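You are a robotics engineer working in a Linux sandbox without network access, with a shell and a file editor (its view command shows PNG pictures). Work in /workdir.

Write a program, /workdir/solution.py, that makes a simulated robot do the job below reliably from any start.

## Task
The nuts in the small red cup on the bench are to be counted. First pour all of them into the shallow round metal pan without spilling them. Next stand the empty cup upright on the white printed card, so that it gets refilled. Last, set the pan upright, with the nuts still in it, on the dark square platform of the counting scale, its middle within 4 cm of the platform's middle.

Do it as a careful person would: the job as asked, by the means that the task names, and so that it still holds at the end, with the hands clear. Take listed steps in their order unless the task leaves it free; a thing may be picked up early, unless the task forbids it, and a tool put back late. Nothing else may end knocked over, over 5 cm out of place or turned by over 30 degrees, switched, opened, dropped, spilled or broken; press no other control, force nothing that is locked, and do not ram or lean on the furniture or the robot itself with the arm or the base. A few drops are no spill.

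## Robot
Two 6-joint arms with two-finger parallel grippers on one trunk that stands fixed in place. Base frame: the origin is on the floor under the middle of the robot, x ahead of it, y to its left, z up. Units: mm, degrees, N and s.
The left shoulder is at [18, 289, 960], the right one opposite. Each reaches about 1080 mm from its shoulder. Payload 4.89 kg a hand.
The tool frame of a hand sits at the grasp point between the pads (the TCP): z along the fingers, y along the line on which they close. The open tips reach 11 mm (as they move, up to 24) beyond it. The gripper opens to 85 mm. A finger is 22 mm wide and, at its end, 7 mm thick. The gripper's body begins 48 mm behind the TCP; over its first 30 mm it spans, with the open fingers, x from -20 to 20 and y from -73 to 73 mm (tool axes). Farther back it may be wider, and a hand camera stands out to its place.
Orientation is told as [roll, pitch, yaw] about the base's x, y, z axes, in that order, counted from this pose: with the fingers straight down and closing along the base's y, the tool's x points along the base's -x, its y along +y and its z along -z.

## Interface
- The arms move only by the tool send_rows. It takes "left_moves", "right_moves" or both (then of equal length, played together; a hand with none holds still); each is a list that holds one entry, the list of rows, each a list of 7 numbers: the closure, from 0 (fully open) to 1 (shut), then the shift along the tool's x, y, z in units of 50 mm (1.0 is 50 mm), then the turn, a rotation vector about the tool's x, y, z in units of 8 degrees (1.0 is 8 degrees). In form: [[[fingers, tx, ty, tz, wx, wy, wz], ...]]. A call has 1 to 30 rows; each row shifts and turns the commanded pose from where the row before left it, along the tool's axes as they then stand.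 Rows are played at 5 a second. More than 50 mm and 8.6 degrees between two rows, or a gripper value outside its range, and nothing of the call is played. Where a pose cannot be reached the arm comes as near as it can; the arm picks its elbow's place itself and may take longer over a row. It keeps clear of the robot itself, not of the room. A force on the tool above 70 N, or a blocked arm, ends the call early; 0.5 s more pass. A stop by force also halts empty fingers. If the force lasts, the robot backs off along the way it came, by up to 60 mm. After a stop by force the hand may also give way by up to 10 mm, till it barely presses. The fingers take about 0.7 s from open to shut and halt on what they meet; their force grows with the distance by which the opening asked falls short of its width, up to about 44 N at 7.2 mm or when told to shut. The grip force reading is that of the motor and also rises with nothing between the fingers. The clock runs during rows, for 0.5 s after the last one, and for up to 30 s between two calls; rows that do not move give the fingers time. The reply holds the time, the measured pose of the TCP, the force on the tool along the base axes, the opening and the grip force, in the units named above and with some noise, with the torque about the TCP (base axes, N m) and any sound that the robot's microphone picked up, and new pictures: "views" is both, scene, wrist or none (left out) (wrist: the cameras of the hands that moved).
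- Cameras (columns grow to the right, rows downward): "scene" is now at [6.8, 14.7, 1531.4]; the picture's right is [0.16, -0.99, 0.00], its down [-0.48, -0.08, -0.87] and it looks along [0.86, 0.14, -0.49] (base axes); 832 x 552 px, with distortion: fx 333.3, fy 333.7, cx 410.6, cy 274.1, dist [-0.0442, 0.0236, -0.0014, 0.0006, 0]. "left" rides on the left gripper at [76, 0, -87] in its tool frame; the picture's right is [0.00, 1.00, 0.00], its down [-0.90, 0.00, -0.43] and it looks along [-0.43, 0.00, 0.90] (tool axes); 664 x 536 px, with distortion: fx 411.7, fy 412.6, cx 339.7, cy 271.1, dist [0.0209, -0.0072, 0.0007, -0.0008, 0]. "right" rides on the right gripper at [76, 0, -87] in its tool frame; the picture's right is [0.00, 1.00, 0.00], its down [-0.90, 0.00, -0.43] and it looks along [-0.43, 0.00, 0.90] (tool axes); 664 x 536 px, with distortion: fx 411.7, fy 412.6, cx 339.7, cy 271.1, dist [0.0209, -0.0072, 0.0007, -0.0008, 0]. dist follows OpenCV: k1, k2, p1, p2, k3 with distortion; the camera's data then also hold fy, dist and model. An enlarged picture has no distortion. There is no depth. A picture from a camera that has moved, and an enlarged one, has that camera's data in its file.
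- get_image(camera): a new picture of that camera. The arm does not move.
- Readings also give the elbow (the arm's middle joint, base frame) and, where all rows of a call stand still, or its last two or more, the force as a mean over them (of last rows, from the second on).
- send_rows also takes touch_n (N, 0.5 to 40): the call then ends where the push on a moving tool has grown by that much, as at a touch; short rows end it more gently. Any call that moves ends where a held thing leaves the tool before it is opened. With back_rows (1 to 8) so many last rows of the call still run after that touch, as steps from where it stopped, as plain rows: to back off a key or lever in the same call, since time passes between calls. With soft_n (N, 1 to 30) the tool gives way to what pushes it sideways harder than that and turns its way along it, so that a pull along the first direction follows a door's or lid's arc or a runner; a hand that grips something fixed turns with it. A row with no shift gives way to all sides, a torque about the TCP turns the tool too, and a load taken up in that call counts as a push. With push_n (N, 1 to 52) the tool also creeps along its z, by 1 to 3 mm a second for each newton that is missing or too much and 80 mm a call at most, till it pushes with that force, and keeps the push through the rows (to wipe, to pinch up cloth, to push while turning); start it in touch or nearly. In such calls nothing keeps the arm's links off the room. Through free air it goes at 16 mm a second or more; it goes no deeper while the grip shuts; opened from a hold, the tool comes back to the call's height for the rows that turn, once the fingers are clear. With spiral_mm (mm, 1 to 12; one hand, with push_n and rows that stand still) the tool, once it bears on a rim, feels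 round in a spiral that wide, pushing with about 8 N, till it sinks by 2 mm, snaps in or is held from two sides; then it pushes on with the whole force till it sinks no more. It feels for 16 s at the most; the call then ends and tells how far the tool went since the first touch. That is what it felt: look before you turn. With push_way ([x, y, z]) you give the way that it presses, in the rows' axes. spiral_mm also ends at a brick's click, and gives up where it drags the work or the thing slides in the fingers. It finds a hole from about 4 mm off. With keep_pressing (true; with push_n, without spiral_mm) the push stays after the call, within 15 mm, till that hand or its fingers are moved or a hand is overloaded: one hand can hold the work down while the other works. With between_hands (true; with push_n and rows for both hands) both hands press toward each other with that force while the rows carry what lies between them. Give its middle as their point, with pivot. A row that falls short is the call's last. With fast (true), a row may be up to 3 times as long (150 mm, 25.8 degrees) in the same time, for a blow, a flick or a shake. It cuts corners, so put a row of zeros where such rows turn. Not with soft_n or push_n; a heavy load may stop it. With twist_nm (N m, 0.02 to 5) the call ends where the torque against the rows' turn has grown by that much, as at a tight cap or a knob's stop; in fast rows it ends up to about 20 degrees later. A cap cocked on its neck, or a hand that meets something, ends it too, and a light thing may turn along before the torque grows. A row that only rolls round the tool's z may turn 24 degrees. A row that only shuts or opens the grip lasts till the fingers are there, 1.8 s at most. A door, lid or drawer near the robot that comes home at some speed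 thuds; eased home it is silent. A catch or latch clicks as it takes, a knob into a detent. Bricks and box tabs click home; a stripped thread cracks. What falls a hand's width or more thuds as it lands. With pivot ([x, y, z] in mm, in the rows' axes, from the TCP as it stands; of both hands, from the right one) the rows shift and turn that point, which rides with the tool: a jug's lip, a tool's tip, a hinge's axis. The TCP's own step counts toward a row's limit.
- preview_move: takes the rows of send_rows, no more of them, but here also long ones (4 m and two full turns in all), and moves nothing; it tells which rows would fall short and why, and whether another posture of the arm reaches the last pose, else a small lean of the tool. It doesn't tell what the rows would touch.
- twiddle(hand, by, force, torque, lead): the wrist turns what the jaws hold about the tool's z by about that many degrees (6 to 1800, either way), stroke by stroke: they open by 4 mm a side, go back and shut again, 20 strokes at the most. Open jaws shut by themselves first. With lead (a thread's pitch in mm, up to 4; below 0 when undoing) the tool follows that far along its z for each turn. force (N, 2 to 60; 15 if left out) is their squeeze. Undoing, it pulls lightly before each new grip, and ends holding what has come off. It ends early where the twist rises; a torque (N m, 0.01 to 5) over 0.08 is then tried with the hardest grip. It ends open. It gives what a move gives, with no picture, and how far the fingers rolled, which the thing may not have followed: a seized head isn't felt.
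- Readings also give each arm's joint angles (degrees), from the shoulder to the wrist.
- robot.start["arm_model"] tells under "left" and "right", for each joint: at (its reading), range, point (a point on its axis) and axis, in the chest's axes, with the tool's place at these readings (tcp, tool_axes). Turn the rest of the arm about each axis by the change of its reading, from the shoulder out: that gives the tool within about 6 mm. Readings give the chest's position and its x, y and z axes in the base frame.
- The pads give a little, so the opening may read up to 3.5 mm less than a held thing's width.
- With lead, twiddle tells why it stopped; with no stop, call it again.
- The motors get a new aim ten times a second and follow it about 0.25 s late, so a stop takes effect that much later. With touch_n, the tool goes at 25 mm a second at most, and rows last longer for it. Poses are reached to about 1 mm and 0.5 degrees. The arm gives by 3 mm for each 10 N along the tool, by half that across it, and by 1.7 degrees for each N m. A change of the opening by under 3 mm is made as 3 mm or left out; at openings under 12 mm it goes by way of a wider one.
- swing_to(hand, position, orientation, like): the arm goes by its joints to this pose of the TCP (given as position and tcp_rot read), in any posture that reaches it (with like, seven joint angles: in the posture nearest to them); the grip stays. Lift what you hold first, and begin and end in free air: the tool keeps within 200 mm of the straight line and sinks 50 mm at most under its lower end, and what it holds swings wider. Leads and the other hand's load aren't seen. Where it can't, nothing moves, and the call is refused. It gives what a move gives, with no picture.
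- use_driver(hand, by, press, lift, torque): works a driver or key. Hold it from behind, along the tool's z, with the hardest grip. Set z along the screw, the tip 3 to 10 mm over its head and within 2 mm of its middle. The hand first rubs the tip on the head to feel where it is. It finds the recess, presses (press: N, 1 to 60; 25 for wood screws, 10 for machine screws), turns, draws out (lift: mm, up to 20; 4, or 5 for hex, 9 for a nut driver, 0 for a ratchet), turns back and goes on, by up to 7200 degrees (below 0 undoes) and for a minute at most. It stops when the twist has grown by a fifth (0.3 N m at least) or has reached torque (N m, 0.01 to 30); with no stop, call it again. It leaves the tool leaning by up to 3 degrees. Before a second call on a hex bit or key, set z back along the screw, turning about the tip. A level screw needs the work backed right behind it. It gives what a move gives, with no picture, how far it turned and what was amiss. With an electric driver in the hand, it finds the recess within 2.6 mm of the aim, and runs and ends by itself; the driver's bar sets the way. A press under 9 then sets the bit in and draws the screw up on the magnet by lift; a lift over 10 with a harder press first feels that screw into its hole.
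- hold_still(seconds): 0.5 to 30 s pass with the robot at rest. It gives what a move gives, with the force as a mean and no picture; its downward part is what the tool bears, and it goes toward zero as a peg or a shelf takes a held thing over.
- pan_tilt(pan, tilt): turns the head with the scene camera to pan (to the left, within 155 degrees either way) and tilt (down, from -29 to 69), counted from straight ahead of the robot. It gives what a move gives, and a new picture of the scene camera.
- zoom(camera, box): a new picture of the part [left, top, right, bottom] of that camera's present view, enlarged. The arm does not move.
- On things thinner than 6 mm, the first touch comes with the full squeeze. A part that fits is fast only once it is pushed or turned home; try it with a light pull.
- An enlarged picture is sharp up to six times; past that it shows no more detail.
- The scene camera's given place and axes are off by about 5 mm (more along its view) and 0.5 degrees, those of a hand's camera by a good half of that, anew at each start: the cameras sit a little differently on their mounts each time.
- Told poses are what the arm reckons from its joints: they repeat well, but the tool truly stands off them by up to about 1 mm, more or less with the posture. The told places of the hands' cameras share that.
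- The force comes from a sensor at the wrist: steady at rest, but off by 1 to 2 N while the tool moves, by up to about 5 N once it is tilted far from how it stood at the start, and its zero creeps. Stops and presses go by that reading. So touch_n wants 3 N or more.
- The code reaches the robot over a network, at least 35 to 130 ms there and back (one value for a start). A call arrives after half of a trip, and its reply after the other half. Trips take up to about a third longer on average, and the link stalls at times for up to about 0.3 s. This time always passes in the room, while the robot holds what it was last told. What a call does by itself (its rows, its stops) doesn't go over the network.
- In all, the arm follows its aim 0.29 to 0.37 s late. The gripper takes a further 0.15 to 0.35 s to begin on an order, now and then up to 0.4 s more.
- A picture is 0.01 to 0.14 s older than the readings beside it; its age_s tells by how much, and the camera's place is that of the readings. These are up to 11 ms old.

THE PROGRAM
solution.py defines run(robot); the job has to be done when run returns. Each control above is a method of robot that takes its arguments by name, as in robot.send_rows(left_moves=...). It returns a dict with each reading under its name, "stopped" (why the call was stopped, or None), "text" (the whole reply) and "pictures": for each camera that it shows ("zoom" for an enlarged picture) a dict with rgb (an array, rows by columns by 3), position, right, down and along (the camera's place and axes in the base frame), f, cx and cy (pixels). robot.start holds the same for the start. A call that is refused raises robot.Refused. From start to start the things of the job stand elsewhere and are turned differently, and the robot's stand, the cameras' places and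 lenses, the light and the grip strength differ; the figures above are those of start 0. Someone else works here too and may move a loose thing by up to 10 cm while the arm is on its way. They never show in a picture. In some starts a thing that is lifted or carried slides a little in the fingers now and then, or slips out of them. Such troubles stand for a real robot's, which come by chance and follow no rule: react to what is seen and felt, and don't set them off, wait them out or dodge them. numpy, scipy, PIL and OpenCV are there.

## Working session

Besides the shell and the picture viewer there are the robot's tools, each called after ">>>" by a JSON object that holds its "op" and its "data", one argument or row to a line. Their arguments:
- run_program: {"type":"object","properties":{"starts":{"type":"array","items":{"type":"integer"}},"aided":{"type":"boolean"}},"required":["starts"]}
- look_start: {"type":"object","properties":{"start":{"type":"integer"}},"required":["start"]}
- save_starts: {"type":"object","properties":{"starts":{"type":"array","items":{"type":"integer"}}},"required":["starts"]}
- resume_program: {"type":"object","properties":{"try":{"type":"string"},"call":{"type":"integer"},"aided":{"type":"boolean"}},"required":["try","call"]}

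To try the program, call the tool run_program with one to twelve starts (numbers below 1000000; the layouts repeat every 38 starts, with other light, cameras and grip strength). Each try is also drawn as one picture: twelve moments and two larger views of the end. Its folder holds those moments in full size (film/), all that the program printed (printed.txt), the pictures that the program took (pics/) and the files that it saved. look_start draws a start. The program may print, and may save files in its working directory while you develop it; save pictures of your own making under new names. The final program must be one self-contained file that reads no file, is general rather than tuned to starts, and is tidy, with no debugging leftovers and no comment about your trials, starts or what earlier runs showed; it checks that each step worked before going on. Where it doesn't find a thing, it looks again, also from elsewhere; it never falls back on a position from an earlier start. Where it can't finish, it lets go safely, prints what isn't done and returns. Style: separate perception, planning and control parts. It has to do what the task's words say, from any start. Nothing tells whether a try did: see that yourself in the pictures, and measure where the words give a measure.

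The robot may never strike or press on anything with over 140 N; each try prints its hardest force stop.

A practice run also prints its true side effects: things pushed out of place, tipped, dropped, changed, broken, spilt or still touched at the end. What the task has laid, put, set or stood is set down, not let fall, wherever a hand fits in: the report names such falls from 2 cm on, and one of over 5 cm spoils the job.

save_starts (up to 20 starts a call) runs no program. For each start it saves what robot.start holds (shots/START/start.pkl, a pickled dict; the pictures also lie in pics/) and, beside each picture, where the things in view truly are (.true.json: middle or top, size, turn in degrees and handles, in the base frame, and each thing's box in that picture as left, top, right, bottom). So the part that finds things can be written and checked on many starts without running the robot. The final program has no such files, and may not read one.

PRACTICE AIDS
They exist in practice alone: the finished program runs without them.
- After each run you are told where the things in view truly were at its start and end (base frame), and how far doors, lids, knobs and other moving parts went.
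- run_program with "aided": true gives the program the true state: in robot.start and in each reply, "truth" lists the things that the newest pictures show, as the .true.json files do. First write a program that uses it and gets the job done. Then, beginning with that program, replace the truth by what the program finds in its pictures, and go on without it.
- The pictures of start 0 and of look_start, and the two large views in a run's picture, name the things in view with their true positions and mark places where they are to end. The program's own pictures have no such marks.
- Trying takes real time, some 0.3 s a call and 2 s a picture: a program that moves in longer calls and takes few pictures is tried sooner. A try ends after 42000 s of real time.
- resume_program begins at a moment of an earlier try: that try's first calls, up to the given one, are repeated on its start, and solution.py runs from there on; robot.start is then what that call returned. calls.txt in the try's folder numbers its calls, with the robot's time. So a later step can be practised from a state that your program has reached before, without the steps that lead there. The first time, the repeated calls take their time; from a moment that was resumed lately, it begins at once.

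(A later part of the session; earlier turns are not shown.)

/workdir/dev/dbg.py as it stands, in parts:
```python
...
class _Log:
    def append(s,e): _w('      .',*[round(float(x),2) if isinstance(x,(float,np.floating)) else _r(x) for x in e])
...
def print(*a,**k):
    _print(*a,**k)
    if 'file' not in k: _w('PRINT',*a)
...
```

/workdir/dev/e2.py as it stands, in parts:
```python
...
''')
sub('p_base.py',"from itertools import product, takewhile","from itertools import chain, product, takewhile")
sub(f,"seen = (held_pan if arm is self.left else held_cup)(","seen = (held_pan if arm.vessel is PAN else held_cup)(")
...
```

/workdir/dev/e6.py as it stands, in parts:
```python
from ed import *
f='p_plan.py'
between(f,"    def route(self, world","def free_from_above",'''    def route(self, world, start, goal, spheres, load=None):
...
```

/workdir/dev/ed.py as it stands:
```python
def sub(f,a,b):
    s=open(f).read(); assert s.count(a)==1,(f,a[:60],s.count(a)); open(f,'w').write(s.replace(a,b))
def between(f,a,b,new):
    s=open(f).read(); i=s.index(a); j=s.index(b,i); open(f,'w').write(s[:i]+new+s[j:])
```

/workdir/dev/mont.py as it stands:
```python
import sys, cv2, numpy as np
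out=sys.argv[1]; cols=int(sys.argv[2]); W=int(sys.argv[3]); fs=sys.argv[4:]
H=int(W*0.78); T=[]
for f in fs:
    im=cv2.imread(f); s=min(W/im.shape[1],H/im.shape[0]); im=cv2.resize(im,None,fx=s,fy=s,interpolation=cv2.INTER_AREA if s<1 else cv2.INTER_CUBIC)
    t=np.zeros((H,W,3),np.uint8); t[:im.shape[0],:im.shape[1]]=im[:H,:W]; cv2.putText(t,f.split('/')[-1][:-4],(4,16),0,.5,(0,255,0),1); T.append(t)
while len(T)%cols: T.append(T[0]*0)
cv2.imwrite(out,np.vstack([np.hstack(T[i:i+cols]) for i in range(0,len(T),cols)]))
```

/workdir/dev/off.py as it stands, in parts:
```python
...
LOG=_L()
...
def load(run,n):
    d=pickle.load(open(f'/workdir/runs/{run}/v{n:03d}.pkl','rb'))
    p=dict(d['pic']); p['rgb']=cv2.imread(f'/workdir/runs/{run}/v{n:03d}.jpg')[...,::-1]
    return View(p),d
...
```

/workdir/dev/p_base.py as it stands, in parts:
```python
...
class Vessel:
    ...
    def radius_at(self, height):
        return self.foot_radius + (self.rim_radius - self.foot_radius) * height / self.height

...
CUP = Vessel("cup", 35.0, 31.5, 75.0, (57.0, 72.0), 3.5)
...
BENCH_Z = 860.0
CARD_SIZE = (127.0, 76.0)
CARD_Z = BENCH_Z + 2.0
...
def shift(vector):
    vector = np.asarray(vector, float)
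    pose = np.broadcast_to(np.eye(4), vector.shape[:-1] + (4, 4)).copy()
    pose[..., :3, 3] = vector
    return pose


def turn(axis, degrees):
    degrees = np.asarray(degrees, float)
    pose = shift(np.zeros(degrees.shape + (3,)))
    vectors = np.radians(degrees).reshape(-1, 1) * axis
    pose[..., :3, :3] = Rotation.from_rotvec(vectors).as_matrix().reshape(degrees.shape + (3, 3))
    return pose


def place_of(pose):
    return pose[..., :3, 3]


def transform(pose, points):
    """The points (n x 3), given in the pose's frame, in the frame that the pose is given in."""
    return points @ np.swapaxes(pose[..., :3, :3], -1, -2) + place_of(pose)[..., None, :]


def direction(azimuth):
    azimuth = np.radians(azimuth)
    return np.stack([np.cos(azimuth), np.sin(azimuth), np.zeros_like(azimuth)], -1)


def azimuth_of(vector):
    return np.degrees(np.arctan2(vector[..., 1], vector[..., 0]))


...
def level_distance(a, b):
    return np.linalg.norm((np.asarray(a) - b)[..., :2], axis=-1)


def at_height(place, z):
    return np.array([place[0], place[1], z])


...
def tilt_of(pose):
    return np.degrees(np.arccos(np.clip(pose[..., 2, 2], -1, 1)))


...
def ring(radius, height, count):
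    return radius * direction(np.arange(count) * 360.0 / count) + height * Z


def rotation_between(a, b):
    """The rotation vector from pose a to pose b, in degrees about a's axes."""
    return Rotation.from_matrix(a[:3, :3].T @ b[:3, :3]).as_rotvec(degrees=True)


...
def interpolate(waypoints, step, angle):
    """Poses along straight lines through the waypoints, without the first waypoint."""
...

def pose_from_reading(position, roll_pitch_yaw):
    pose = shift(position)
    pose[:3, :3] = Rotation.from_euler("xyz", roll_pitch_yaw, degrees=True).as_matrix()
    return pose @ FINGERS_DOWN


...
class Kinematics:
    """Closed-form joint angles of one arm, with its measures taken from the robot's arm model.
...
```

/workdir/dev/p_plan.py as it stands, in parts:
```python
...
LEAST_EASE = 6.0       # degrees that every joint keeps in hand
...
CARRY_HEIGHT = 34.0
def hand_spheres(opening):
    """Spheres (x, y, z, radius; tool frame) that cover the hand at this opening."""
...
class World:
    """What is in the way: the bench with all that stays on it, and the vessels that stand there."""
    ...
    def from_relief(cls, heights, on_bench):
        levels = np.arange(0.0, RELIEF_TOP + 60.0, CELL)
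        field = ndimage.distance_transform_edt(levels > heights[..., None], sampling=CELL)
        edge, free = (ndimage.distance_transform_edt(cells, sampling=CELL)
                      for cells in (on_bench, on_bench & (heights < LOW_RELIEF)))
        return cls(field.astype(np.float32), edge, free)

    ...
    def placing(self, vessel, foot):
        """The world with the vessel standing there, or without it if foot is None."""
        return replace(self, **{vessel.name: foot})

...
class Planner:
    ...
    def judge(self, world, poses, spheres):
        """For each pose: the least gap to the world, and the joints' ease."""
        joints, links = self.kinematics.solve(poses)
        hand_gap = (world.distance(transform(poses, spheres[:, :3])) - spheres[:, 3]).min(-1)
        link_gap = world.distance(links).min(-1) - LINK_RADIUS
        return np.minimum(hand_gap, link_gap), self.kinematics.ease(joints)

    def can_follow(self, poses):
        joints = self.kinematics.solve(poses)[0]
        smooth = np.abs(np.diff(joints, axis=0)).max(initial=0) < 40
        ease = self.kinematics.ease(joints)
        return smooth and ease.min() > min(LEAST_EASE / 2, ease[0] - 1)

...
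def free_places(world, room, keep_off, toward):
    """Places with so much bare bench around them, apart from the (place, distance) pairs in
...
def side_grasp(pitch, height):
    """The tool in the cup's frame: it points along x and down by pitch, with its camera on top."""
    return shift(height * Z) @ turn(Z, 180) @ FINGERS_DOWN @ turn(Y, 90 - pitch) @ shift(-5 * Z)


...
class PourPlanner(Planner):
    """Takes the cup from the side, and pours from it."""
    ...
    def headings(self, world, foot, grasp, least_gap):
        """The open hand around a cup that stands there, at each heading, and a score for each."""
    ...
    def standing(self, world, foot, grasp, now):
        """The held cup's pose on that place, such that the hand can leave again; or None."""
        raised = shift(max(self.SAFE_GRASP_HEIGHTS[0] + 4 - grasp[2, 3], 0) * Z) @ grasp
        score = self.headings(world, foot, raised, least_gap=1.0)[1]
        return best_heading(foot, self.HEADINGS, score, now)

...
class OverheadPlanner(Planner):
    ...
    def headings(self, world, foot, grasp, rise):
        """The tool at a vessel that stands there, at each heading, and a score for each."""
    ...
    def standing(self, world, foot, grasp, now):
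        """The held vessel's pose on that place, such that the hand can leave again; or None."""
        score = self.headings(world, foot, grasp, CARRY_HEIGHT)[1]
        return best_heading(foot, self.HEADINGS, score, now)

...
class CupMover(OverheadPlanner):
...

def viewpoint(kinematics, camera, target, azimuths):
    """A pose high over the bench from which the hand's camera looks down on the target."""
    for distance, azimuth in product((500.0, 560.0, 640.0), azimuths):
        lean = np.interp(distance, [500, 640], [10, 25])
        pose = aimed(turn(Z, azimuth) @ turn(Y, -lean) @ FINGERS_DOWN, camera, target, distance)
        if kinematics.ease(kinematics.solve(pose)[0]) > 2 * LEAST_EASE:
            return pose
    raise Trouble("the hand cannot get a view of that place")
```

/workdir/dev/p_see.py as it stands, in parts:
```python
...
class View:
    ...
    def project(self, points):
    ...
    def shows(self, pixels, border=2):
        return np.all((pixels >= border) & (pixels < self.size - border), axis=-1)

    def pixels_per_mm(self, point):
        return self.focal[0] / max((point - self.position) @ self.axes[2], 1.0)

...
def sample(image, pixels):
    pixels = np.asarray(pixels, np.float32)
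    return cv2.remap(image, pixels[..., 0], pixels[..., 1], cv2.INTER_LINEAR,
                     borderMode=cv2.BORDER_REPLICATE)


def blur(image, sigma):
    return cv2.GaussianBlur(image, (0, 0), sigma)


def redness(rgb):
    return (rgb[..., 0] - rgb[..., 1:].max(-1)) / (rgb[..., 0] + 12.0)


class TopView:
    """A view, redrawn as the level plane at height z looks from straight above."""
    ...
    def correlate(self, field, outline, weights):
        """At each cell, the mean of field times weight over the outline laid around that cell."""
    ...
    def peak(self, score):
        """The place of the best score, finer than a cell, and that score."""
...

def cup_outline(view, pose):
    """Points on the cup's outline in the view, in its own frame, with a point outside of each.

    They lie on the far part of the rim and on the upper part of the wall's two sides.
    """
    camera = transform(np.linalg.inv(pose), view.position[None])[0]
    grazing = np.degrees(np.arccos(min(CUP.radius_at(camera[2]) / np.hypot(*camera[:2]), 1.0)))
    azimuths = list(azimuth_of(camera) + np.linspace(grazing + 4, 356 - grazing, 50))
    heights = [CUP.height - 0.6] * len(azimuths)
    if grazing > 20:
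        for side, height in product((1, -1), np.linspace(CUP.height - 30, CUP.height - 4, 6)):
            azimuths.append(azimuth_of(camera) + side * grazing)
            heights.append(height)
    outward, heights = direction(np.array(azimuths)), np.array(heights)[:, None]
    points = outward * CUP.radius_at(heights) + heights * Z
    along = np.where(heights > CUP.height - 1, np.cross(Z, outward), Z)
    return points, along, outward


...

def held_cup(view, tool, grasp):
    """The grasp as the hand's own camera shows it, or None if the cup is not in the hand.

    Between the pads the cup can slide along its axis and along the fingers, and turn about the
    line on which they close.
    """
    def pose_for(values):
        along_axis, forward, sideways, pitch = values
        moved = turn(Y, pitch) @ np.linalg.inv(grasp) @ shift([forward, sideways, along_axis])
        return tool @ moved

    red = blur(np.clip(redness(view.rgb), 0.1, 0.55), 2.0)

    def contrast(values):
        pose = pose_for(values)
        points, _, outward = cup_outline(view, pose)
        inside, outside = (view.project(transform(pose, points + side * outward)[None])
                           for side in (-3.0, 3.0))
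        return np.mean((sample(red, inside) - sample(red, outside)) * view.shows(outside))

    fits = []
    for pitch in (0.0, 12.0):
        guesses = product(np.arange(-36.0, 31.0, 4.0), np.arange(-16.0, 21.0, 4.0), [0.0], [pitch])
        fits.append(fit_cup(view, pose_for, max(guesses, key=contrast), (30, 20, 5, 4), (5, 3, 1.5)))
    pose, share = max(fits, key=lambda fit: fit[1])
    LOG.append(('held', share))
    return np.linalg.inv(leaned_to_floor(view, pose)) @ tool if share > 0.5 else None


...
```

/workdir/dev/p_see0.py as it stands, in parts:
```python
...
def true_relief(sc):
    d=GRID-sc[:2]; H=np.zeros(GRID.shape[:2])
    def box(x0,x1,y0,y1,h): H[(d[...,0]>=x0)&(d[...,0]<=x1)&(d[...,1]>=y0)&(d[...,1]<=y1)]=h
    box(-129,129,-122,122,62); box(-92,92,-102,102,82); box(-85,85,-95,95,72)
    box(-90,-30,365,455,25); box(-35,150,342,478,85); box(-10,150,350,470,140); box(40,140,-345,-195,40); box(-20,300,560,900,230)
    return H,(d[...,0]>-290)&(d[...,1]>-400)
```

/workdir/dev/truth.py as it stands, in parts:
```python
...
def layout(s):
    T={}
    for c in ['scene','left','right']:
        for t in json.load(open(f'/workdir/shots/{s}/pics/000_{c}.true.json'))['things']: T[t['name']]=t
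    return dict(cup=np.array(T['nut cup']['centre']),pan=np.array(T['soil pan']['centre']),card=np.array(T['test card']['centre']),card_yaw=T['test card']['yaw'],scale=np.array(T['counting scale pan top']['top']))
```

```bash
cd /workdir; grep -n -E "stand_cup_on_card|PRINT|inhand|MOVED|spot" runs/017_start19/log.txt | sed -n '/pour_nuts/,$p' | head -5; awk '/^(5[0-9]|6[0-9]|7[0-9]) t=/{p=1} /^80 t=/{p=0} p' runs/017_start19/log.txt | cut -c1-260
```

```text
50:21 t=33.4 send_rows [take_cup < pour_nuts] right n=1 p=[679.8, 3.7, 900.3] w=66.0 F=[2.7, -1.3, 0.9]  inhand=[0.0, -1.0, 7.0] tilt=0
54:   inhand [-4.2, 1.7, 34.1] tilt 0.9 err [-0.7, -3.1, 5.8] true tilt 0
55:23 t=35.2 send_rows [lift < take_cup < pour_nuts] right n=4 p=[679.7, 3.6, 933.9] w=66.0 F=[1.9, -1.6, -1.5]  inhand=[0.0, -1.0, 7.0] tilt=0
59:   inhand [-4.5, 1.6, 39.9] tilt 1.4 err [-0.5, -2.9, 0.6] true tilt 0
63:   spot pan [735.0, 196.6, 860.0] err [1.0, -0.4]
50 t=None get_image [see_in_hand < tip_cup < pour_nuts] right
      . held 0.85
      . floor 1.0 0.3
   inhand [-6.2, 2.2, 38.0] tilt 140.4 err [-1.1, 0.8, 2.9] true tilt 140
      . nuts 0
51 t=72.9 send_rows [tip_cup < pour_nuts] right n=29 p=[771.8, 141.7, 979.3] w=64.8 F=[1.5, -1.1, -0.2]  inhand=[7.0, -1.0, 5.0] tilt=1
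52 t=None get_image [see_in_hand < pour_nuts] right
      . held 0.84
      . floor 0.0 0.73
   inhand [-5.1, 1.6, 33.7] tilt 1.1 err [0.5, -3.6, 0.2] true tilt 1
      . nuts 0
53 t=None get_image [pour_nuts] left
      . speckled 3326
54 t=78.8 send_rows [travel < carry < stand_cup_on_card] right n=30 p=[716.3, -186.7, 930.7] w=5.5 F=[-0.4, -2.6, 1.1] stopped in row 21 (right hand): the held thing left the tool; the commanded pose is now the measured one inhand=[19.0, -11.0, 55.0] tilt=89
PRINT Trying to stand the cup on the card: the right hand was stopped in row 21 (right hand): the held thing left the tool; the commanded pose is now the measured one.
PRINT Freeing the right hand: the cup has slipped out of the fingers.
!! MOVED nut cup [764.0, -153.0, 923.0] -> [720.0, -115.0, 893.0] tilt 87
55 t=80.6 send_rows [let_go < free_hands] right n=1 p=[717.9, -185.8, 930.5] w=84.7 F=[2.3, -1.9, 0.7] 
56 t=84.1 send_rows [let_go < free_hands] right n=14 p=[628.5, -226.0, 1015.4] w=84.7 F=[2.3, -1.4, 0.7] 
57 t=86.2 send_rows [travel < stand_cup_on_card] right n=7 p=[556.1, -441.0, 1133.0] w=84.7 F=[2.4, -1.4, 0.7] 
58 t=89.0 send_rows [travel < watch < locate < stand_cup_on_card] left n=10 p=[620.5, -13.3, 1195.0] w=85.2 F=[-0.1, 1.0, 0.7] 
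59 t=None get_image [watch < locate < stand_cup_on_card] left
      . cup 0.57 0.31
   spot cup None 
60 t=91.1 send_rows [travel < watch < search < locate < stand_cup_on_card] left n=6 p=[534.2, -118.5, 1195.3] w=85.2 F=[0.4, 0.9, 0.8] 
61 t=None get_image [watch < search < locate < stand_cup_on_card] left
      . cup 0.58 0.52
   spot cup [668.5, -109.5, 860.0] err [-49.5, 5.5]
62 t=93.2 send_rows [travel < watch < locate < stand_cup_on_card] left n=6 p=[567.7, 63.7, 1194.8] w=85.2 F=[-0.6, 0.1, 0.9] 
63 t=None get_image [watch < locate < stand_cup_on_card] left
      . cup 0.55 0.42
   spot cup None 
64 t=95.2 send_rows [travel < watch < locate < stand_cup_on_card] left n=5 p=[684.5, -63.2, 1216.4] w=85.2 F=[-0.1, 0.8, 0.7] 
65 t=None get_image [watch < locate < stand_cup_on_card] left
      . 0.8 0.98
      . local 0.18
   spot card [792.2, -248.1, 862.0] err [2.2, 0.9]
66 t=None get_image [cup_is_on_card < stand_cup_on_card] right
      . cup 0.51 0.35
   spot cup None 
      . 0.8 0.98
      . local 0.98
   spot card [789.0, -251.0, 862.0] err [-1.0, -2.0]
      . oncard None
67 t=None get_image [watch < cup_is_on_card < stand_cup_on_card] left
      . cup 0.56 0.35
   spot cup None 
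      . 0.8 0.98
      . local 0.98
   spot card [792.0, -247.9, 862.0] err [2.0, 1.1]
      . oncard None
68 t=101.6 send_rows [travel < stand_cup_on_card] left n=14 p=[430.3, 430.5, 1247.9] w=85.2 F=[-0.7, -0.1, 0.0] 
69 t=102.5 send_rows [take_cup < stand_cup_on_card] right n=1 p=[555.6, -441.1, 1133.1] w=84.7 F=[2.1, -1.5, 0.6] 
70 t=105.1 send_rows [travel < approach < take_cup < stand_cup_on_card] right n=9 p=[564.4, -127.9, 980.5] w=84.7 F=[2.1, -1.8, 0.9] 
71 t=None get_image [approach < take_cup < stand_cup_on_card] right
      . cup 0.61 0.23
   spot cup None 
72 t=106.1 send_rows [approach < take_cup < stand_cup_on_card] right n=1 p=[565.6, -128.1, 981.4] w=84.7 F=[2.1, -2.1, 0.6] 
73 t=108.8 send_rows [travel < search < approach < take_cup < stand_cup_on_card] right n=9 p=[555.9, -440.9, 1134.1] w=84.7 F=[1.9, -1.0, 0.8] 
74 t=112.0 send_rows [travel < watch < search < approach < take_cup < stand_cup_on_card] left n=12 p=[480.5, -41.9, 1194.1] w=85.2 F=[0.0, 0.1, 0.5] 
75 t=None get_image [watch < search < approach < take_cup < stand_cup_on_card] left
      . cup 0.55 0.37
   spot cup None 
76 t=115.2 send_rows [travel < search < approach < take_cup < stand_cup_on_card] left n=12 p=[431.7, 429.9, 1248.5] w=85.2 F=[-0.6, -0.1, -0.3] 
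77 t=116.3 pan_tilt [search < approach < take_cup < stand_cup_on_card] 
78 t=None zoom [search < approach < take_cup < stand_cup_on_card] zoom
      . cup 0.47 0.68
   spot cup [693.3, -122.3, 860.0] err [-24.7, -7.3]
79 t=119.0 send_rows [travel < approach < take_cup < stand_cup_on_card] right n=9 p=[590.3, -139.7, 982.2] w=84.7 F=[2.4, -1.9, 1.0] 
```

View /workdir/runs/017_start19/film.png

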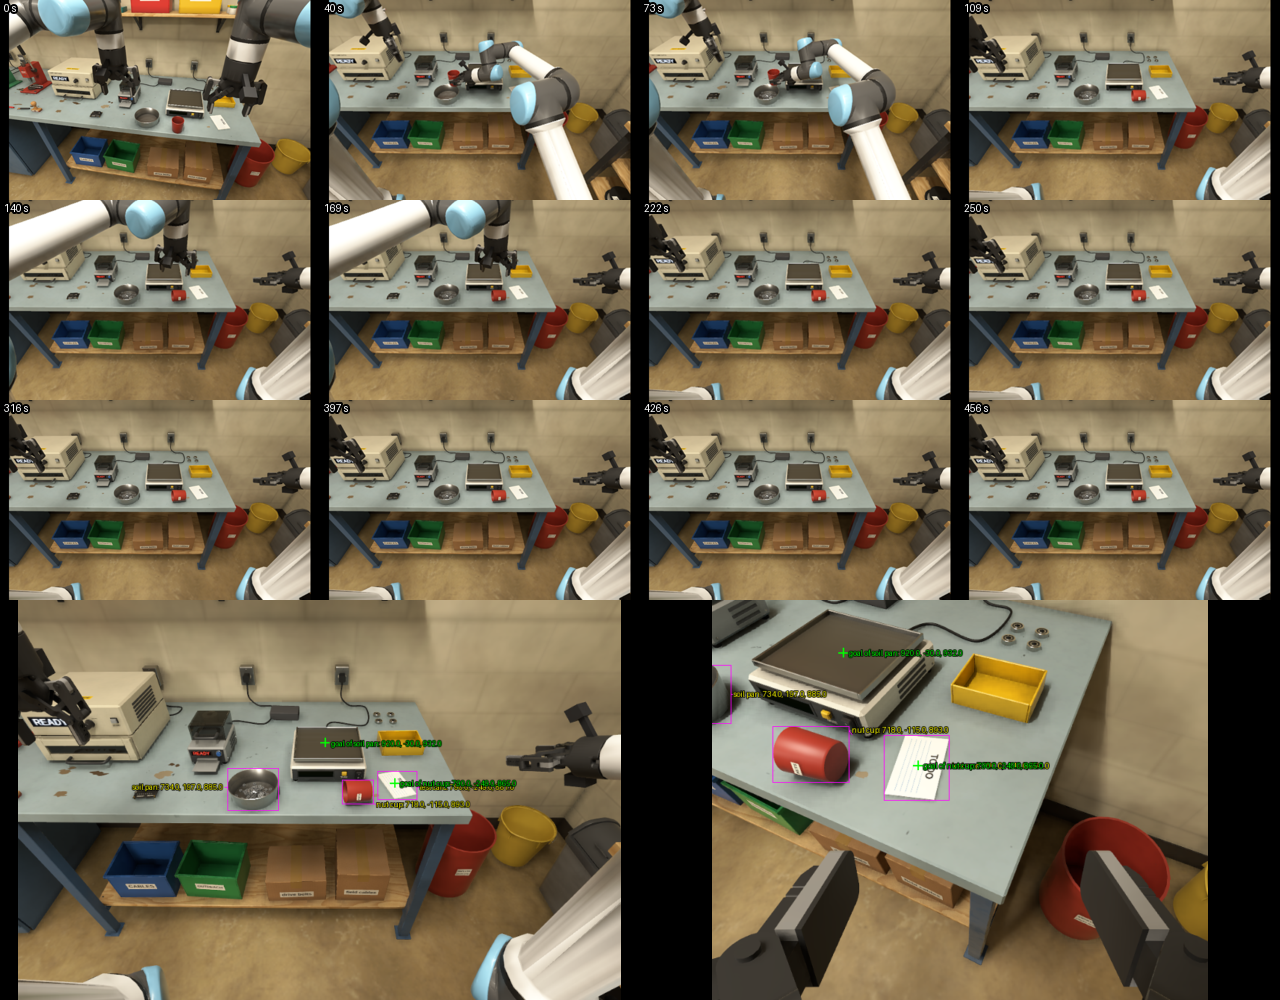

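```bash
cd /workdir; cat dev/feas2.py | head -60; cat dev/off.py | head -40; python3 - <<'E'
import pickle
s=pickle.load(open('shots/19/start.pkl','rb'))
for h in('left','right'): print(h,s['arm_model'][h]['range'])
E
python3 dev/mont.py /tmp/m.png 3 500 runs/017_start19/v0{59,61,63,66,71,78}.jpg
```

```text
import pickle,time,sys
for f in('p_base','p_see0','p_plan'): exec(open(f'/workdir/dev/{f}.py').read())
sys.path.insert(0,'/workdir/dev'); from truth import layout
st=pickle.load(open('/workdir/shots/0/start.pkl','rb'))
KR,KL=Kinematics(st,'right',True),Kinematics(st,'left',False)
cp,pp,cm=PourPlanner(KR),PanMover(KL),CupMover(KL)
for s in range(38):
    L=layout(s); t=time.time()
    foot=lambda p,z=BENCH_Z:np.array([p[0],p[1],z])
    w=replace(World.from_relief(*true_relief(L['scale'])),cup=foot(L['cup']),pan=foot(L['pan']))
    G=cp.grasps(w); out=f'{s:2d} '
    tr=cm.transfers(w,foot([640,0]))
    if not G: print(out,'no grasp',len(tr), tr and (heading_of(tr[0][0]).round(),tilt_of(tr[0][0]).round())); continue
    tool,g=G[0]; w2=replace(w,cup=None)
    out+=f"hd {azimuth_of(tool[:3,2]):3.0f} p{tilt_of(tool)-90:.0f} z{g[2,3]:.0f} gap {cp.judge(w2,tool[None],hand_spheres(85))[0][0]:.0f}"
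    po=cp.pour(w2,g)
    if po is None: out+=' NO POUR'
    else:
        lip=[transform(p@np.linalg.inv(g),ring(35,75,72))[:,2].min()-860 for p in po.poses]
        q=KR.solve(po.poses)[0]
        out+=f" lip {np.round(lip[9::2]).astype(int).tolist()} e{KR.ease(q).min():.0f}"
    T=cp.standing(w2,foot(L['card'],CARD_Z),g,tool@np.linalg.inv(g)); out+=' NO CARD' if T is None else f" card {heading_of(T):.0f}"
    out+=f' top{len(tr)}'
    tr=pp.transfers(replace(w,cup=foot(L['card'])),L['scale'])
    if not tr: out+=' NO PAN'
    print(out)
import pickle, cv2, numpy as np, glob, sys, os
class _L(list):
    pass
LOG=_L()
for f in ('p_base','p_see','p_plan','p_ctrl','p_task'):
    exec(open(f'/workdir/dev/{f}.py').read())
N={'cup':'nut cup','pan':'soil pan','card':'test card','platform':'counting scale pan top'}
def load(run,n):
    d=pickle.load(open(f'/workdir/runs/{run}/v{n:03d}.pkl','rb'))
    p=dict(d['pic']); p['rgb']=cv2.imread(f'/workdir/runs/{run}/v{n:03d}.jpg')[...,::-1]
    return View(p),d
def true(d,name):
    t=d['truth'].get(N[name]); return None if t is None else np.array(t.get('centre',t.get('top')),float)
def draw(view,pts,img=None,col=(0,255,0)):
    if img is None: img=np.ascontiguousarray(view.rgb[...,::-1]).astype(np.uint8)
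    for p in view.project(pts): cv2.circle(img,(int(round(p[0])),int(round(p[1]))),1,col,-1)
    return img
left [[-170.0, 170.0], [-95.0, 112.0], [0.0, 0.0], [2.0, 164.0], [-66.0, 273.0], [-170.0, 170.0], [-175.0, 175.0]]
right [[-170.0, 170.0], [-95.0, 112.0], [0.0, 0.0], [2.0, 164.0], [-66.0, 273.0], [-170.0, 170.0], [-175.0, 175.0]]
```

View /tmp/m.png

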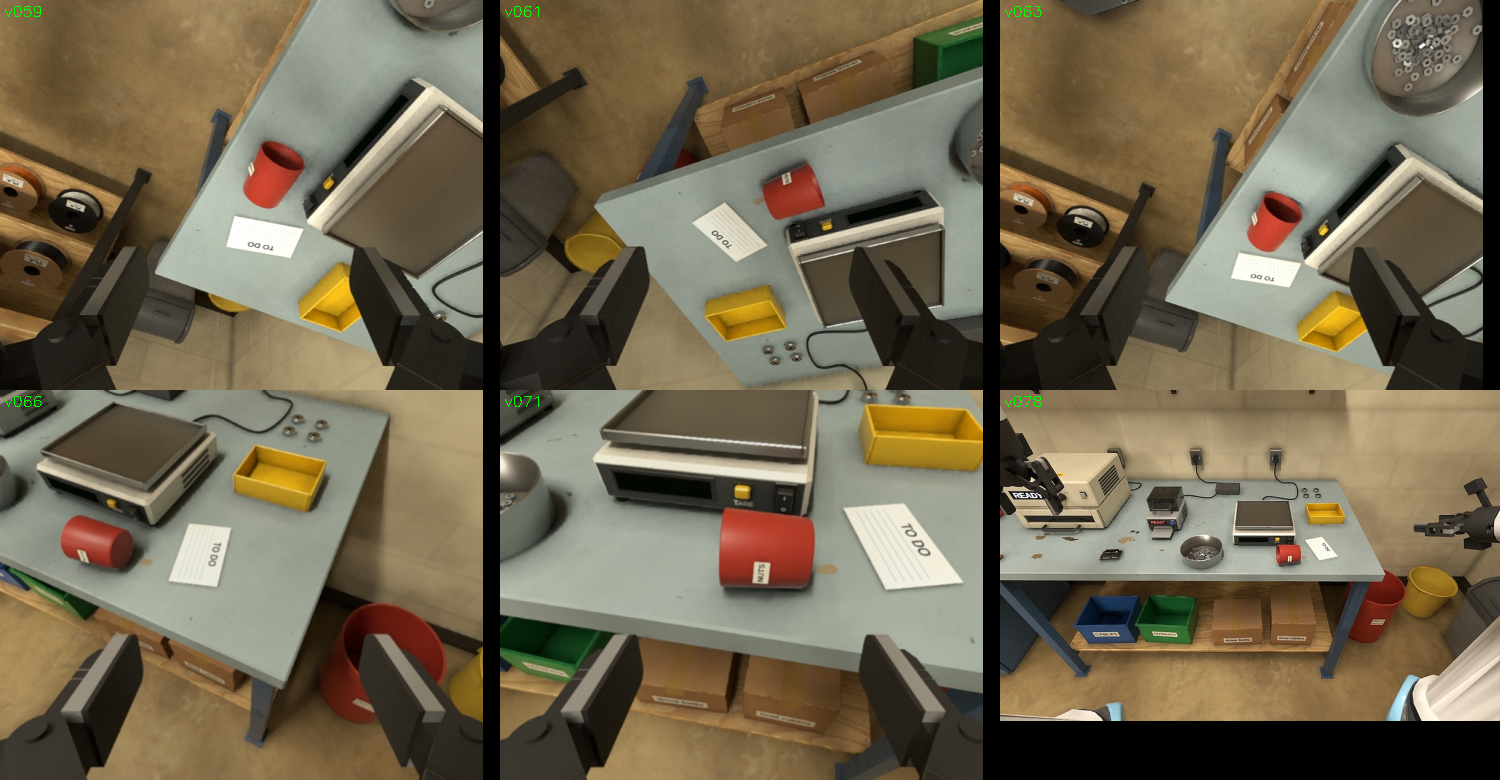

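```bash
cd /workdir/dev; cat p_see0.py; cat > feas3.py <<'E'
import pickle,time,sys
for f in('p_base','p_see0','p_plan'): exec(open(f'/workdir/dev/{f}.py').read())
sys.path.insert(0,'/workdir/dev'); from truth import layout
st=pickle.load(open('/workdir/shots/0/start.pkl','rb'))
KR,KL=Kinematics(st,'right',True),Kinematics(st,'left',False)
def lying(x,y,h): return shift([x,y,BENCH_Z+33.25])@turn(Z,h)@turn(Y,90-CUP.flare)@shift(-CUP.height/2*Z)
L=layout(19)
w=World.from_relief(*true_relief(L['scale']))
for K,name,P in((KR,'right',PourPlanner(KR)),(KL,'left',CupMover(KL))):
  for x,y in((660,100),(718,-115),(680,-280),(780,-350),(740,250)):
    row=''
    for h in range(0,360,20):
        cup=lying(x,y,h); best=None
        for pitch,flip,roll in product((25,35,45,55),(0,180),(0,)):
            g=turn(Z,roll)@side_grasp(pitch,38)@turn(Z,flip)
            tool=cup@g
            way=tool@shift(-np.linspace(0,90,4)[:,None]*Z)
            gap,ease=P.judge(w,way,hand_spheres(85))
            if gap.min()<2 or ease.min()<6: continue
            up=P.standing(w,np.array([x,y,BENCH_Z]),g,turn(Z,h))
            if up is None: continue
            ok=False
            tools,sc=(P.headings(w,np.array([x,y,BENCH_Z]),g,1.0) if name=='right' else P.headings(w,np.array([x,y,BENCH_Z]),g,34))
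            for t in tools[np.isfinite(sc)]:
                if P.can_follow(np.array([shift(50*Z)@tool,*interpolate([shift(50*Z)@tool,shift(50*Z)@t],11,2.5)])): ok=True;break
            if ok: best=(pitch,flip);break
        row+=' ---- ' if best is None else f" {best[0]}{'f' if best[1] else ' '}  "
    print(name,x,y,row)
E
python3 feas3.py
```

```text
CELL=5.0; RELIEF_TOP=250.0; LOW_RELIEF=10.0
GRID=np.stack(np.meshgrid(np.arange(*WORK_AREA[0],CELL),np.arange(*WORK_AREA[1],CELL),indexing='ij'),-1)
def true_relief(sc):
    d=GRID-sc[:2]; H=np.zeros(GRID.shape[:2])
    def box(x0,x1,y0,y1,h): H[(d[...,0]>=x0)&(d[...,0]<=x1)&(d[...,1]>=y0)&(d[...,1]<=y1)]=h
    box(-129,129,-122,122,62); box(-92,92,-102,102,82); box(-85,85,-95,95,72)
    box(-90,-30,365,455,25); box(-35,150,342,478,85); box(-10,150,350,470,140); box(40,140,-345,-195,40); box(-20,300,560,900,230)
    return H,(d[...,0]>-290)&(d[...,1]>-400)
right 660 100  ----  ----  ----  ----  ----  ----  ----  ----  ----  45    35    35f   35    ----  ----  ----  ----  ---- 
right 718 -115  ----  ----  ----  ----  ----  ----  ----  ----  35    35    35f   35    45    ----  ----  ----  ----  ---- 
right 680 -280  ----  ----  ----  ----  ----  ----  ----  35    25    35f   25    35    45    ----  ----  ----  ----  ---- 
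right 780 -350  ----  ----  ----  ----  ----  ----  ----  35    35    35f   35    45    ----  ----  ----  ----  ----  ---- 
right 740 250  ----  ----  ----  ----  ----  ----  ----  ----  ----  ----  ----  ----  ----  ----  ----  ----  ----  ---- 
left 660 100  25    25    25    25    25    25    25    25    25    25    25    25    25    25    25    25    25    35f  
left 718 -115  ----  ----  ----  25    25    25    25    25    25    25    25    25    25    ----  ----  ----  ----  ---- 
left 680 -280  ----  ----  ----  35    25    25    25    25    25    25    35    ----  ----  ----  ----  ----  ----  ---- 
left 780 -350  ----  ----  ----  ----  ----  ----  45f   ----  ----  ----  ----  ----  ----  ----  ----  ----  ----  ---- 
left 740 250  ----  25    25    25    25    25    25    25    25    25    25    25    25    25    25    25    25    25   
```

```bash
cd /workdir/dev; cp p_plan.py /tmp/p_plan.bak; cp p_see.py /tmp/p_see.bak; cp p_task.py /tmp/p_task.bak; cp p_ctrl.py /tmp/p_ctrl.bak; python3 - <<'E'
from ed import *
sub('p_plan.py','''def viewpoint(kinematics''','''class CupRighter(OverheadPlanner):
    """Takes a fallen cup from above, with the fingers so slanted that they can stand it up."""

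    VESSEL = CUP
    GRASPS = [(side_grasp(pitch, 42.0), roll) for roll, pitch in
              product((0, 12, -12, 24, -24), (35, 25, 45, 15, 55))]

    def righting(self, world, cup, places):
        """For the cup lying in that pose: its roll about its axis at the grasp, the grasp, and its
        pose standing on one of the places. None if this hand cannot do it."""
        world, raised = world.placing(CUP, None), shift(CARRY_HEIGHT * Z)
        picks = []
        for grasp, roll in self.GRASPS:
            tool = cup @ turn(Z, roll) @ grasp
            way_in = [*(tool @ shift(-np.linspace(0, self.BACK_OFF, 4)[:, None] * Z)), raised @ tool]
            gap, ease = self.judge(world, np.array(way_in), hand_spheres(self.OPENING))
            if gap.min() > 2 and ease.min() > LEAST_EASE:
                picks.append((min(gap.min(), 10) + 0.3 * min(ease.min(), 20), tool, roll, grasp))
        picks.sort(key=lambda pick: -pick[0])
        for foot, (_, tool, roll, grasp) in product(places, picks[:8]):
            puts, score = self.headings(world, foot, grasp, CARRY_HEIGHT)
            score -= [0.1 * np.linalg.norm(rotation_between(tool, put)) for put in puts]
            for put in puts[np.argsort(-score)[:min(np.isfinite(score).sum(), 4)]]:
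                if self.can_follow(raised @ interpolate([tool, put], 11.0, 2.5)):
                    return roll, grasp, put @ np.linalg.inv(grasp)
        return None


def viewpoint(kinematics''')
E
cat > feas3.py <<'E'
import pickle,time,sys
for f in('p_base','p_see0','p_plan'): exec(open(f'/workdir/dev/{f}.py').read())
sys.path.insert(0,'/workdir/dev'); from truth import layout
st=pickle.load(open('/workdir/shots/0/start.pkl','rb'))
KR,KL=Kinematics(st,'right',False),Kinematics(st,'left',False)
def lying(x,y,h): return shift([x,y,BENCH_Z+33.25])@turn(Z,h)@turn(Y,90-CUP.flare)@shift(-CUP.height/2*Z)
L=layout(19)
w=World.from_relief(*true_relief(L['scale']))
w=replace(w,pan=np.array([734,197,860.]))
for x,y in((680,50),(718,-115),(735,-60),(680,-280),(780,-350),(820,-250)):
  for K,name in((KR,'right'),(KL,'left ')):
    P=CupRighter(K); row=''; t=time.time()
    here=np.array([x,y,860.])
    places=free_places(w,50,[(w.pan,140)],here)[:160:16]
    for h in range(0,360,20):
        r=P.righting(w,lying(x,y,h),places)
        row+='  ------- ' if r is None else f" {r[0]:3d}/{tilt_of(r[1])-90:2.0f}/{level_distance(place_of(r[2]),here):2.0f}"
    print(name,x,y,row,f'{time.time()-t:.1f}')
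E
python3 feas3.py
```

```text
right 680 50   12/25/15  -------   12/15/181 -12/25/15 -12/25/15   0/25/15   0/35/15   0/25/15   0/35/15   0/35/15   0/35/15   0/35/15   0/35/15   0/35/15   0/35/15   0/35/15   0/25/15   0/25/15 0.3
left  680 50   12/25/15   0/25/15   0/25/15   0/35/15   0/35/15   0/25/15   0/35/15   0/25/15   0/35/15   0/35/15   0/35/15   0/35/15   0/35/15   0/35/15   0/35/15  12/35/15 -12/25/121  -------  0.4
right 718 -115   -------   12/15/90   0/25/ 7 -12/25/ 7 -12/35/ 7   0/35/ 7   0/35/ 7   0/35/ 7   0/35/ 7   0/35/ 7   0/35/ 7   0/35/ 7   0/35/ 7   0/35/ 7  12/35/ 7  12/35/ 7  12/35/ 7   0/25/ 7 0.4
left  718 -115   -------   -------  -12/25/ 7 -12/25/ 7 -12/35/ 7   0/35/ 7   0/35/ 7   0/35/ 7   0/35/ 7   0/35/ 7   0/35/ 7   0/35/ 7  12/35/ 7  12/25/ 7  24/25/ 7  -------   -------   -------  0.4
right 735 -60   -------   -------  -12/15/130 -12/25/ 7 -12/25/ 7 -12/25/ 7   0/35/ 7   0/35/ 7   0/35/ 7   0/35/ 7   0/35/ 7   0/35/ 7   0/35/ 7  12/25/ 7  12/25/ 7  12/25/ 7  24/25/ 7   0/25/ 7 0.5
left  735 -60   -------   -------  -24/25/ 7 -12/25/ 7 -12/25/ 7 -12/25/ 7   0/35/ 7   0/35/ 7   0/35/ 7   0/35/ 7   0/35/ 7   0/35/ 7   0/35/ 7  12/25/ 7  24/25/ 7  -------   -------   -------  0.5
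right 680 -280  -24/15/15  12/15/15   0/35/15   0/35/15   0/35/15   0/35/15   0/35/15   0/35/15   0/35/15   0/35/15   0/35/15   0/35/15   0/35/15   0/35/15   0/35/15   0/35/15   0/35/15 -12/15/15 0.3
left  680 -280   -------  -24/25/15 -12/25/15   0/45/15   0/35/15   0/35/15   0/35/15   0/35/15   0/35/15   0/35/15   0/35/15  12/25/15  24/25/15  -------   -------   -------   -------   -------  0.3
right 780 -350   12/25/ 7  12/15/ 7   0/25/ 7   0/35/ 7   0/35/ 7   0/35/ 7   0/35/ 7   0/35/ 7   0/35/ 7   0/35/ 7   0/35/ 7   0/35/ 7   0/35/ 7   0/35/ 7   0/35/ 7   0/35/ 7   0/25/ 7 -12/25/ 7 0.3
left  780 -350   -------   -------   -------   -------  -24/45/68   0/55/35  12/45/ 7  12/45/ 7  24/45/ 7  24/45/35  -------   -------   -------   -------   -------   -------   -------   -------  0.3
right 820 -250   24/15/ 5  12/15/ 5   0/15/ 5   0/15/ 5   0/15/ 5   0/25/ 5   0/35/ 5   0/35/ 5   0/35/ 5   0/35/ 5   0/35/ 5   0/35/ 5   0/35/ 5   0/35/ 5   0/35/ 5   0/35/ 5   0/25/ 5  -------  0.4
left  820 -250   -------   -------   -------   -------   -------  -24/25/ 5   0/45/ 5   0/35/ 5   0/35/ 5  12/35/ 5  24/35/ 5  -------   -------   -------   -------   -------   -------   -------  0.3
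```

```bash
cd /workdir/dev; python3 - <<'E'
from ed import *
between('p_see.py','def cup_outline(view, pose):','def held_cup(','''def cup_outline(view, pose, whole=False):
    """Points on the cup's outline in the view, in its own frame, and at each of them the outline's
    direction and the wall's normal. Unless whole, the outline is that of the cup's upper part."""
    camera = transform(np.linalg.inv(pose), view.position[None])[0]
    grazing = np.degrees(np.arccos(min(CUP.radius_at(camera[2]) / np.hypot(*camera[:2]), 1.0)))
    far, near = np.linspace(grazing + 4, 356 - grazing), np.linspace(4 - grazing, grazing - 4)
    marks = list(product(far if camera[2] > CUP.height else near, [CUP.height - 0.6]))
    if whole:
        marks += product(far if camera[2] < 0 else near, [0.6])
    if grazing > 20:
        depths = np.linspace(4, CUP.height - 4, 40) if whole else np.linspace(4, 30, 6)
        marks += product((grazing, -grazing), CUP.height - depths)
    azimuths, heights = np.hsplit(np.array(marks), 2)
    outward = direction(azimuth_of(camera) + azimuths[:, 0])
    along = np.where((heights < 1) | (heights > CUP.height - 1), np.cross(Z, outward), Z)
    return outward * CUP.radius_at(heights) + heights * Z, along, outward


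def fit_cup(view, pose_for, guess, spread, reaches, whole=False):
    """Fits the cup's outline to the edge of its red. Returns the pose and the share that fits."""
    red = blur(np.clip(redness(blur(view.rgb, 0.8)), 0.1, 0.55), 0.8)
    values, spread = np.array(guess, float), np.array(spread, float)
    for reach in reaches:
        pose = pose_for(values)
        points, along, _ = cup_outline(view, pose, whole)
        pixels = view.project(transform(pose, points))
        tangents = view.project(transform(pose, points + along)) - pixels
        normals = tangents[:, ::-1] * [1, -1] / np.linalg.norm(tangents, axis=1, keepdims=True)
        outside = pixels - view.project(cup_middle(pose))
        normals *= np.sign(np.sum(normals * outside, axis=1, keepdims=True))
        scale = view.pixels_per_mm(transform(pose, points).mean(0))
        offsets = np.arange(-reach * scale - 2, reach * scale + 2.1, 0.5)
        profiles = sample(red, pixels[:, None] + offsets[:, None] * normals[:, None])
        drops = profiles[:, :-4] - profiles[:, 4:]
        found = (drops.max(1) > 0.04) & view.shows(pixels)
        if found.sum() < 12:
            return pose, 0.0
        edges = pixels + offsets[2:-2][drops.argmax(1), None] * normals

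        def misses(trial):
            gaps = np.sum((view.project(transform(pose_for(trial), points)) - edges) * normals, 1)
            return np.concatenate([gaps[found], (trial - guess) / spread])

        fit = least_squares(misses, values, loss="cauchy", f_scale=max(1.0, 0.15 * reach * scale))
        values = fit.x
    fitting = np.abs(fit.fun[:found.sum()]) < max(1.2, 0.7 * scale)
    return pose_for(values), fitting.sum() / len(points)


def red_disc(view, z, near):
    """The middle of the patch most like a red disc of the cup's size at that height; or None."""
    top = TopView(view, z, 2.0, near, 180.0)
    red = np.clip((redness(top.rgb) - 0.2) / 0.2, 0, 1) * top.seen
    inside, outside = (top.correlate(red, ring(CUP.rim_radius + change, 0.0, 90), np.ones(90))
                       for change in (-3.0, 6.0))
    point, best = top.peak(np.where(inside > 0.6, inside - outside, 0.0))
    return point if best >= 0.3 else None


def find_cup(view, near=None):
    """The pose of the cup, standing upright on the bench or lying on its side; or None."""
    mouth = red_disc(view, BENCH_Z + CUP.height, near)
    if mouth is None:
        return None
    pose, share = fit_cup(view, shift, mouth - CUP.height * Z, (50, 50, 1.5), (8, 4, 2))
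    LOG.append(('cup', share))
    return shift(at_height(place_of(pose), BENCH_Z)) if share > 0.45 else None


def lying_cup(view, near):
    """The pose of a cup on its side that fits the red near that place best, and the share."""
    top = TopView(view, LYING_Z, 2.0, near, 110.0)
    red = (redness(top.rgb) > 0.3) & top.seen
    if not red.any():
        return None, 0.0
    middle = np.median(top.points[red], axis=0)
    fits = [fit_cup(view, lambda values: lying_pose(values[:3], values[3]), [*middle, heading],
                    (50, 50, 1.5, 60), (14, 8, 4, 2), whole=True) for heading in range(0, 360, 30)]
    if DBG: print(np.round([f[1] for f in fits],2), np.round([azimuth_of(f[0][:3,2]) for f in fits]))
    return max(fits, key=lambda fit: fit[1])


''')
sub('p_base.py','''def pose_from_reading(''','''def cup_middle(pose):
    return place_of(pose @ shift(CUP.height / 2 * Z))


def lying_pose(middle, heading):
    """The pose of a cup that lies on its side, with its mouth toward the heading."""
    return shift(middle) @ turn(Z, heading) @ turn(Y, 90 - CUP.flare) @ shift(-CUP.height / 2 * Z)


def pose_from_reading(''')
sub('p_base.py','''CARD_SIZE = ''','''LYING_Z = BENCH_Z + CUP.radius_at(CUP.height / 2)
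CARD_SIZE = ''')
E
cat > ly.py <<'E'
exec(open('/workdir/dev/off.py').read()); DBG=False
import time
run=sys.argv[1]
for f in sorted(glob.glob(f'/workdir/runs/{run}/v*.pkl'))[:int(sys.argv[2])]:
    n=int(f[-7:-4]); v,d=load(run,n); t=d['truth'].get('nut cup')
    if t['tilt']<60 or 'pour_nuts' in d['where']: continue
    c=np.array(t['centre']); LOG.clear()
    if not v.shows(v.project(c)): continue
    up=find_cup(v,None); m=red_disc(v,BENCH_Z+75,None)
    t0=time.time(); p,s=lying_cup(v,c if m is None else m)
    print(n,d['cam'],'up',np.round(LOG[0][1],2) if LOG else None,'lying',round(s,2),None if p is None else (cup_middle(p)-c).round(1),None if p is None else round(azimuth_of(p[:3,2])),f'{time.time()-t0:.1f}s')
E
python3 ly.py 017_start19 70; python3 - <<'E'
import pickle
print(pickle.load(open('/workdir/runs/017_start19/v066.pkl','rb'))['truth']['nut cup'])
E
```

```text
59 left up 0.29 lying 0.92 [  4.8  -3.1 -10.4] 97 0.6s
61 left up 0.48 lying 0.88 [ 7.4  2.  -8.6] 99 0.6s
63 left up 0.44 lying 0.93 [  6.9  -4.7 -11.9] 97 0.6s
65 left up 0.18 lying 0.83 [ 3.9 -1.6 -8.1] 98 0.6s
66 right up 0.32 lying 0.86 [0.1 0.1 4. ] 99 0.6s
67 left up 0.35 lying 0.85 [ 3.7 -1.5 -8.1] 98 0.6s
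71 right up 0.26 lying 0.79 [-1.8 -1.1  8.1] 98 0.7s
75 left up 0.39 lying 0.91 [ 10.    0.1 -11. ] 98 0.6s
78 zoom up 0.68 lying 0.93 [10.9 -6.4 -4.3] 97 0.6s
80 right up 0.24 lying 0.77 [-2.  -1.9  8.1] 98 0.7s
84 left up 0.32 lying 0.92 [  9.    0.9 -10.4] 98 0.7s
87 zoom up 0.68 lying 0.95 [11.4 -6.6 -4.9] 97 0.6s
89 right up 0.26 lying 0.76 [-1.9 -1.9  8.3] 98 0.7s
93 left up 0.37 lying 0.93 [  9.2   1.1 -10.4] 98 0.6s
96 zoom up 0.68 lying 0.93 [ 7.6 -5.9 -1.4] 97 0.6s
98 right up 0.23 lying 0.82 [-2.  -2.   8.2] 98 0.7s
102 left up 0.39 lying 0.93 [  9.2   0.9 -10.8] 98 0.7s
105 zoom up 0.68 lying 0.95 [ 7.1 -5.8 -1. ] 96 0.7s
107 right up 0.24 lying 0.76 [-1.8 -1.8  8.2] 98 0.7s
111 left up 0.35 lying 0.93 [  9.3   0.7 -10.4] 98 0.7s
114 zoom up 0.68 lying 0.92 [ 7.1 -5.8 -0.9] 97 0.6s
116 left up 0.39 lying 0.9 [  6.1  -4.5 -11.8] 97 0.6s
118 left up 0.42 lying 0.94 [  9.2   0.9 -10.4] 98 0.6s
121 zoom up 0.68 lying 0.94 [13.2 -6.7 -6.5] 98 0.6s
123 left up 0.4 lying 0.91 [  6.4  -4.3 -12. ] 97 0.6s
125 left up 0.32 lying 0.86 [ 3.4 -1.2 -7.6] 98 0.6s
126 right up 0.34 lying 0.88 [0.5 0.8 3.5] 98 0.6s
127 left up 0.13 lying 0.84 [ 3.4 -1.  -7.4] 98 0.6s
131 right up 0.21 lying 0.8 [-1.7 -1.9  8.2] 98 0.7s
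135 left up 0.34 lying 0.92 [  9.    0.8 -10.4] 98 0.6s
138 zoom up 0.68 lying 0.96 [ 7.8 -6.  -1.6] 96 0.7s
140 right up 0.16 lying 0.79 [-1.8 -1.8  8.4] 98 0.6s
144 left up 0.35 lying 0.92 [ 6.3  1.7 -7.5] 96 0.6s
147 zoom up 0.68 lying 0.93 [ 7.1 -5.8 -0.9] 96 0.7s
149 right up 0.21 lying 0.81 [-2.  -2.1  8.5] 98 0.6s
153 left up 0.4 lying 0.92 [  9.6   0.8 -10.9] 98 0.7s
156 zoom up 0.68 lying 0.95 [10.1 -6.4 -3.7] 97 0.6s
158 right up 0.24 lying 0.78 [-2.  -1.7  8.3] 98 0.7s
162 left up 0.35 lying 0.91 [ 6.   1.5 -7.4] 96 0.7s
165 zoom up 0.68 lying 0.96 [13.1 -6.9 -6.4] 97 0.7s
167 right up 0.24 lying 0.81 [-1.8 -1.9  8.2] 98 0.7s
171 left up 0.37 lying 0.94 [  9.4   1.  -10.8] 98 0.7s
174 zoom up 0.68 lying 0.93 [ 7.8 -5.9 -1.6] 97 0.7s
{'name': 'nut cup', 'centre': [718.0, -115.0, 893.0], 'size': [70.0, 68.0, 75.0], 'yaw': -6.0, 'tilt': 87, 'foot_top_z': [850.0, 936.0]}
```

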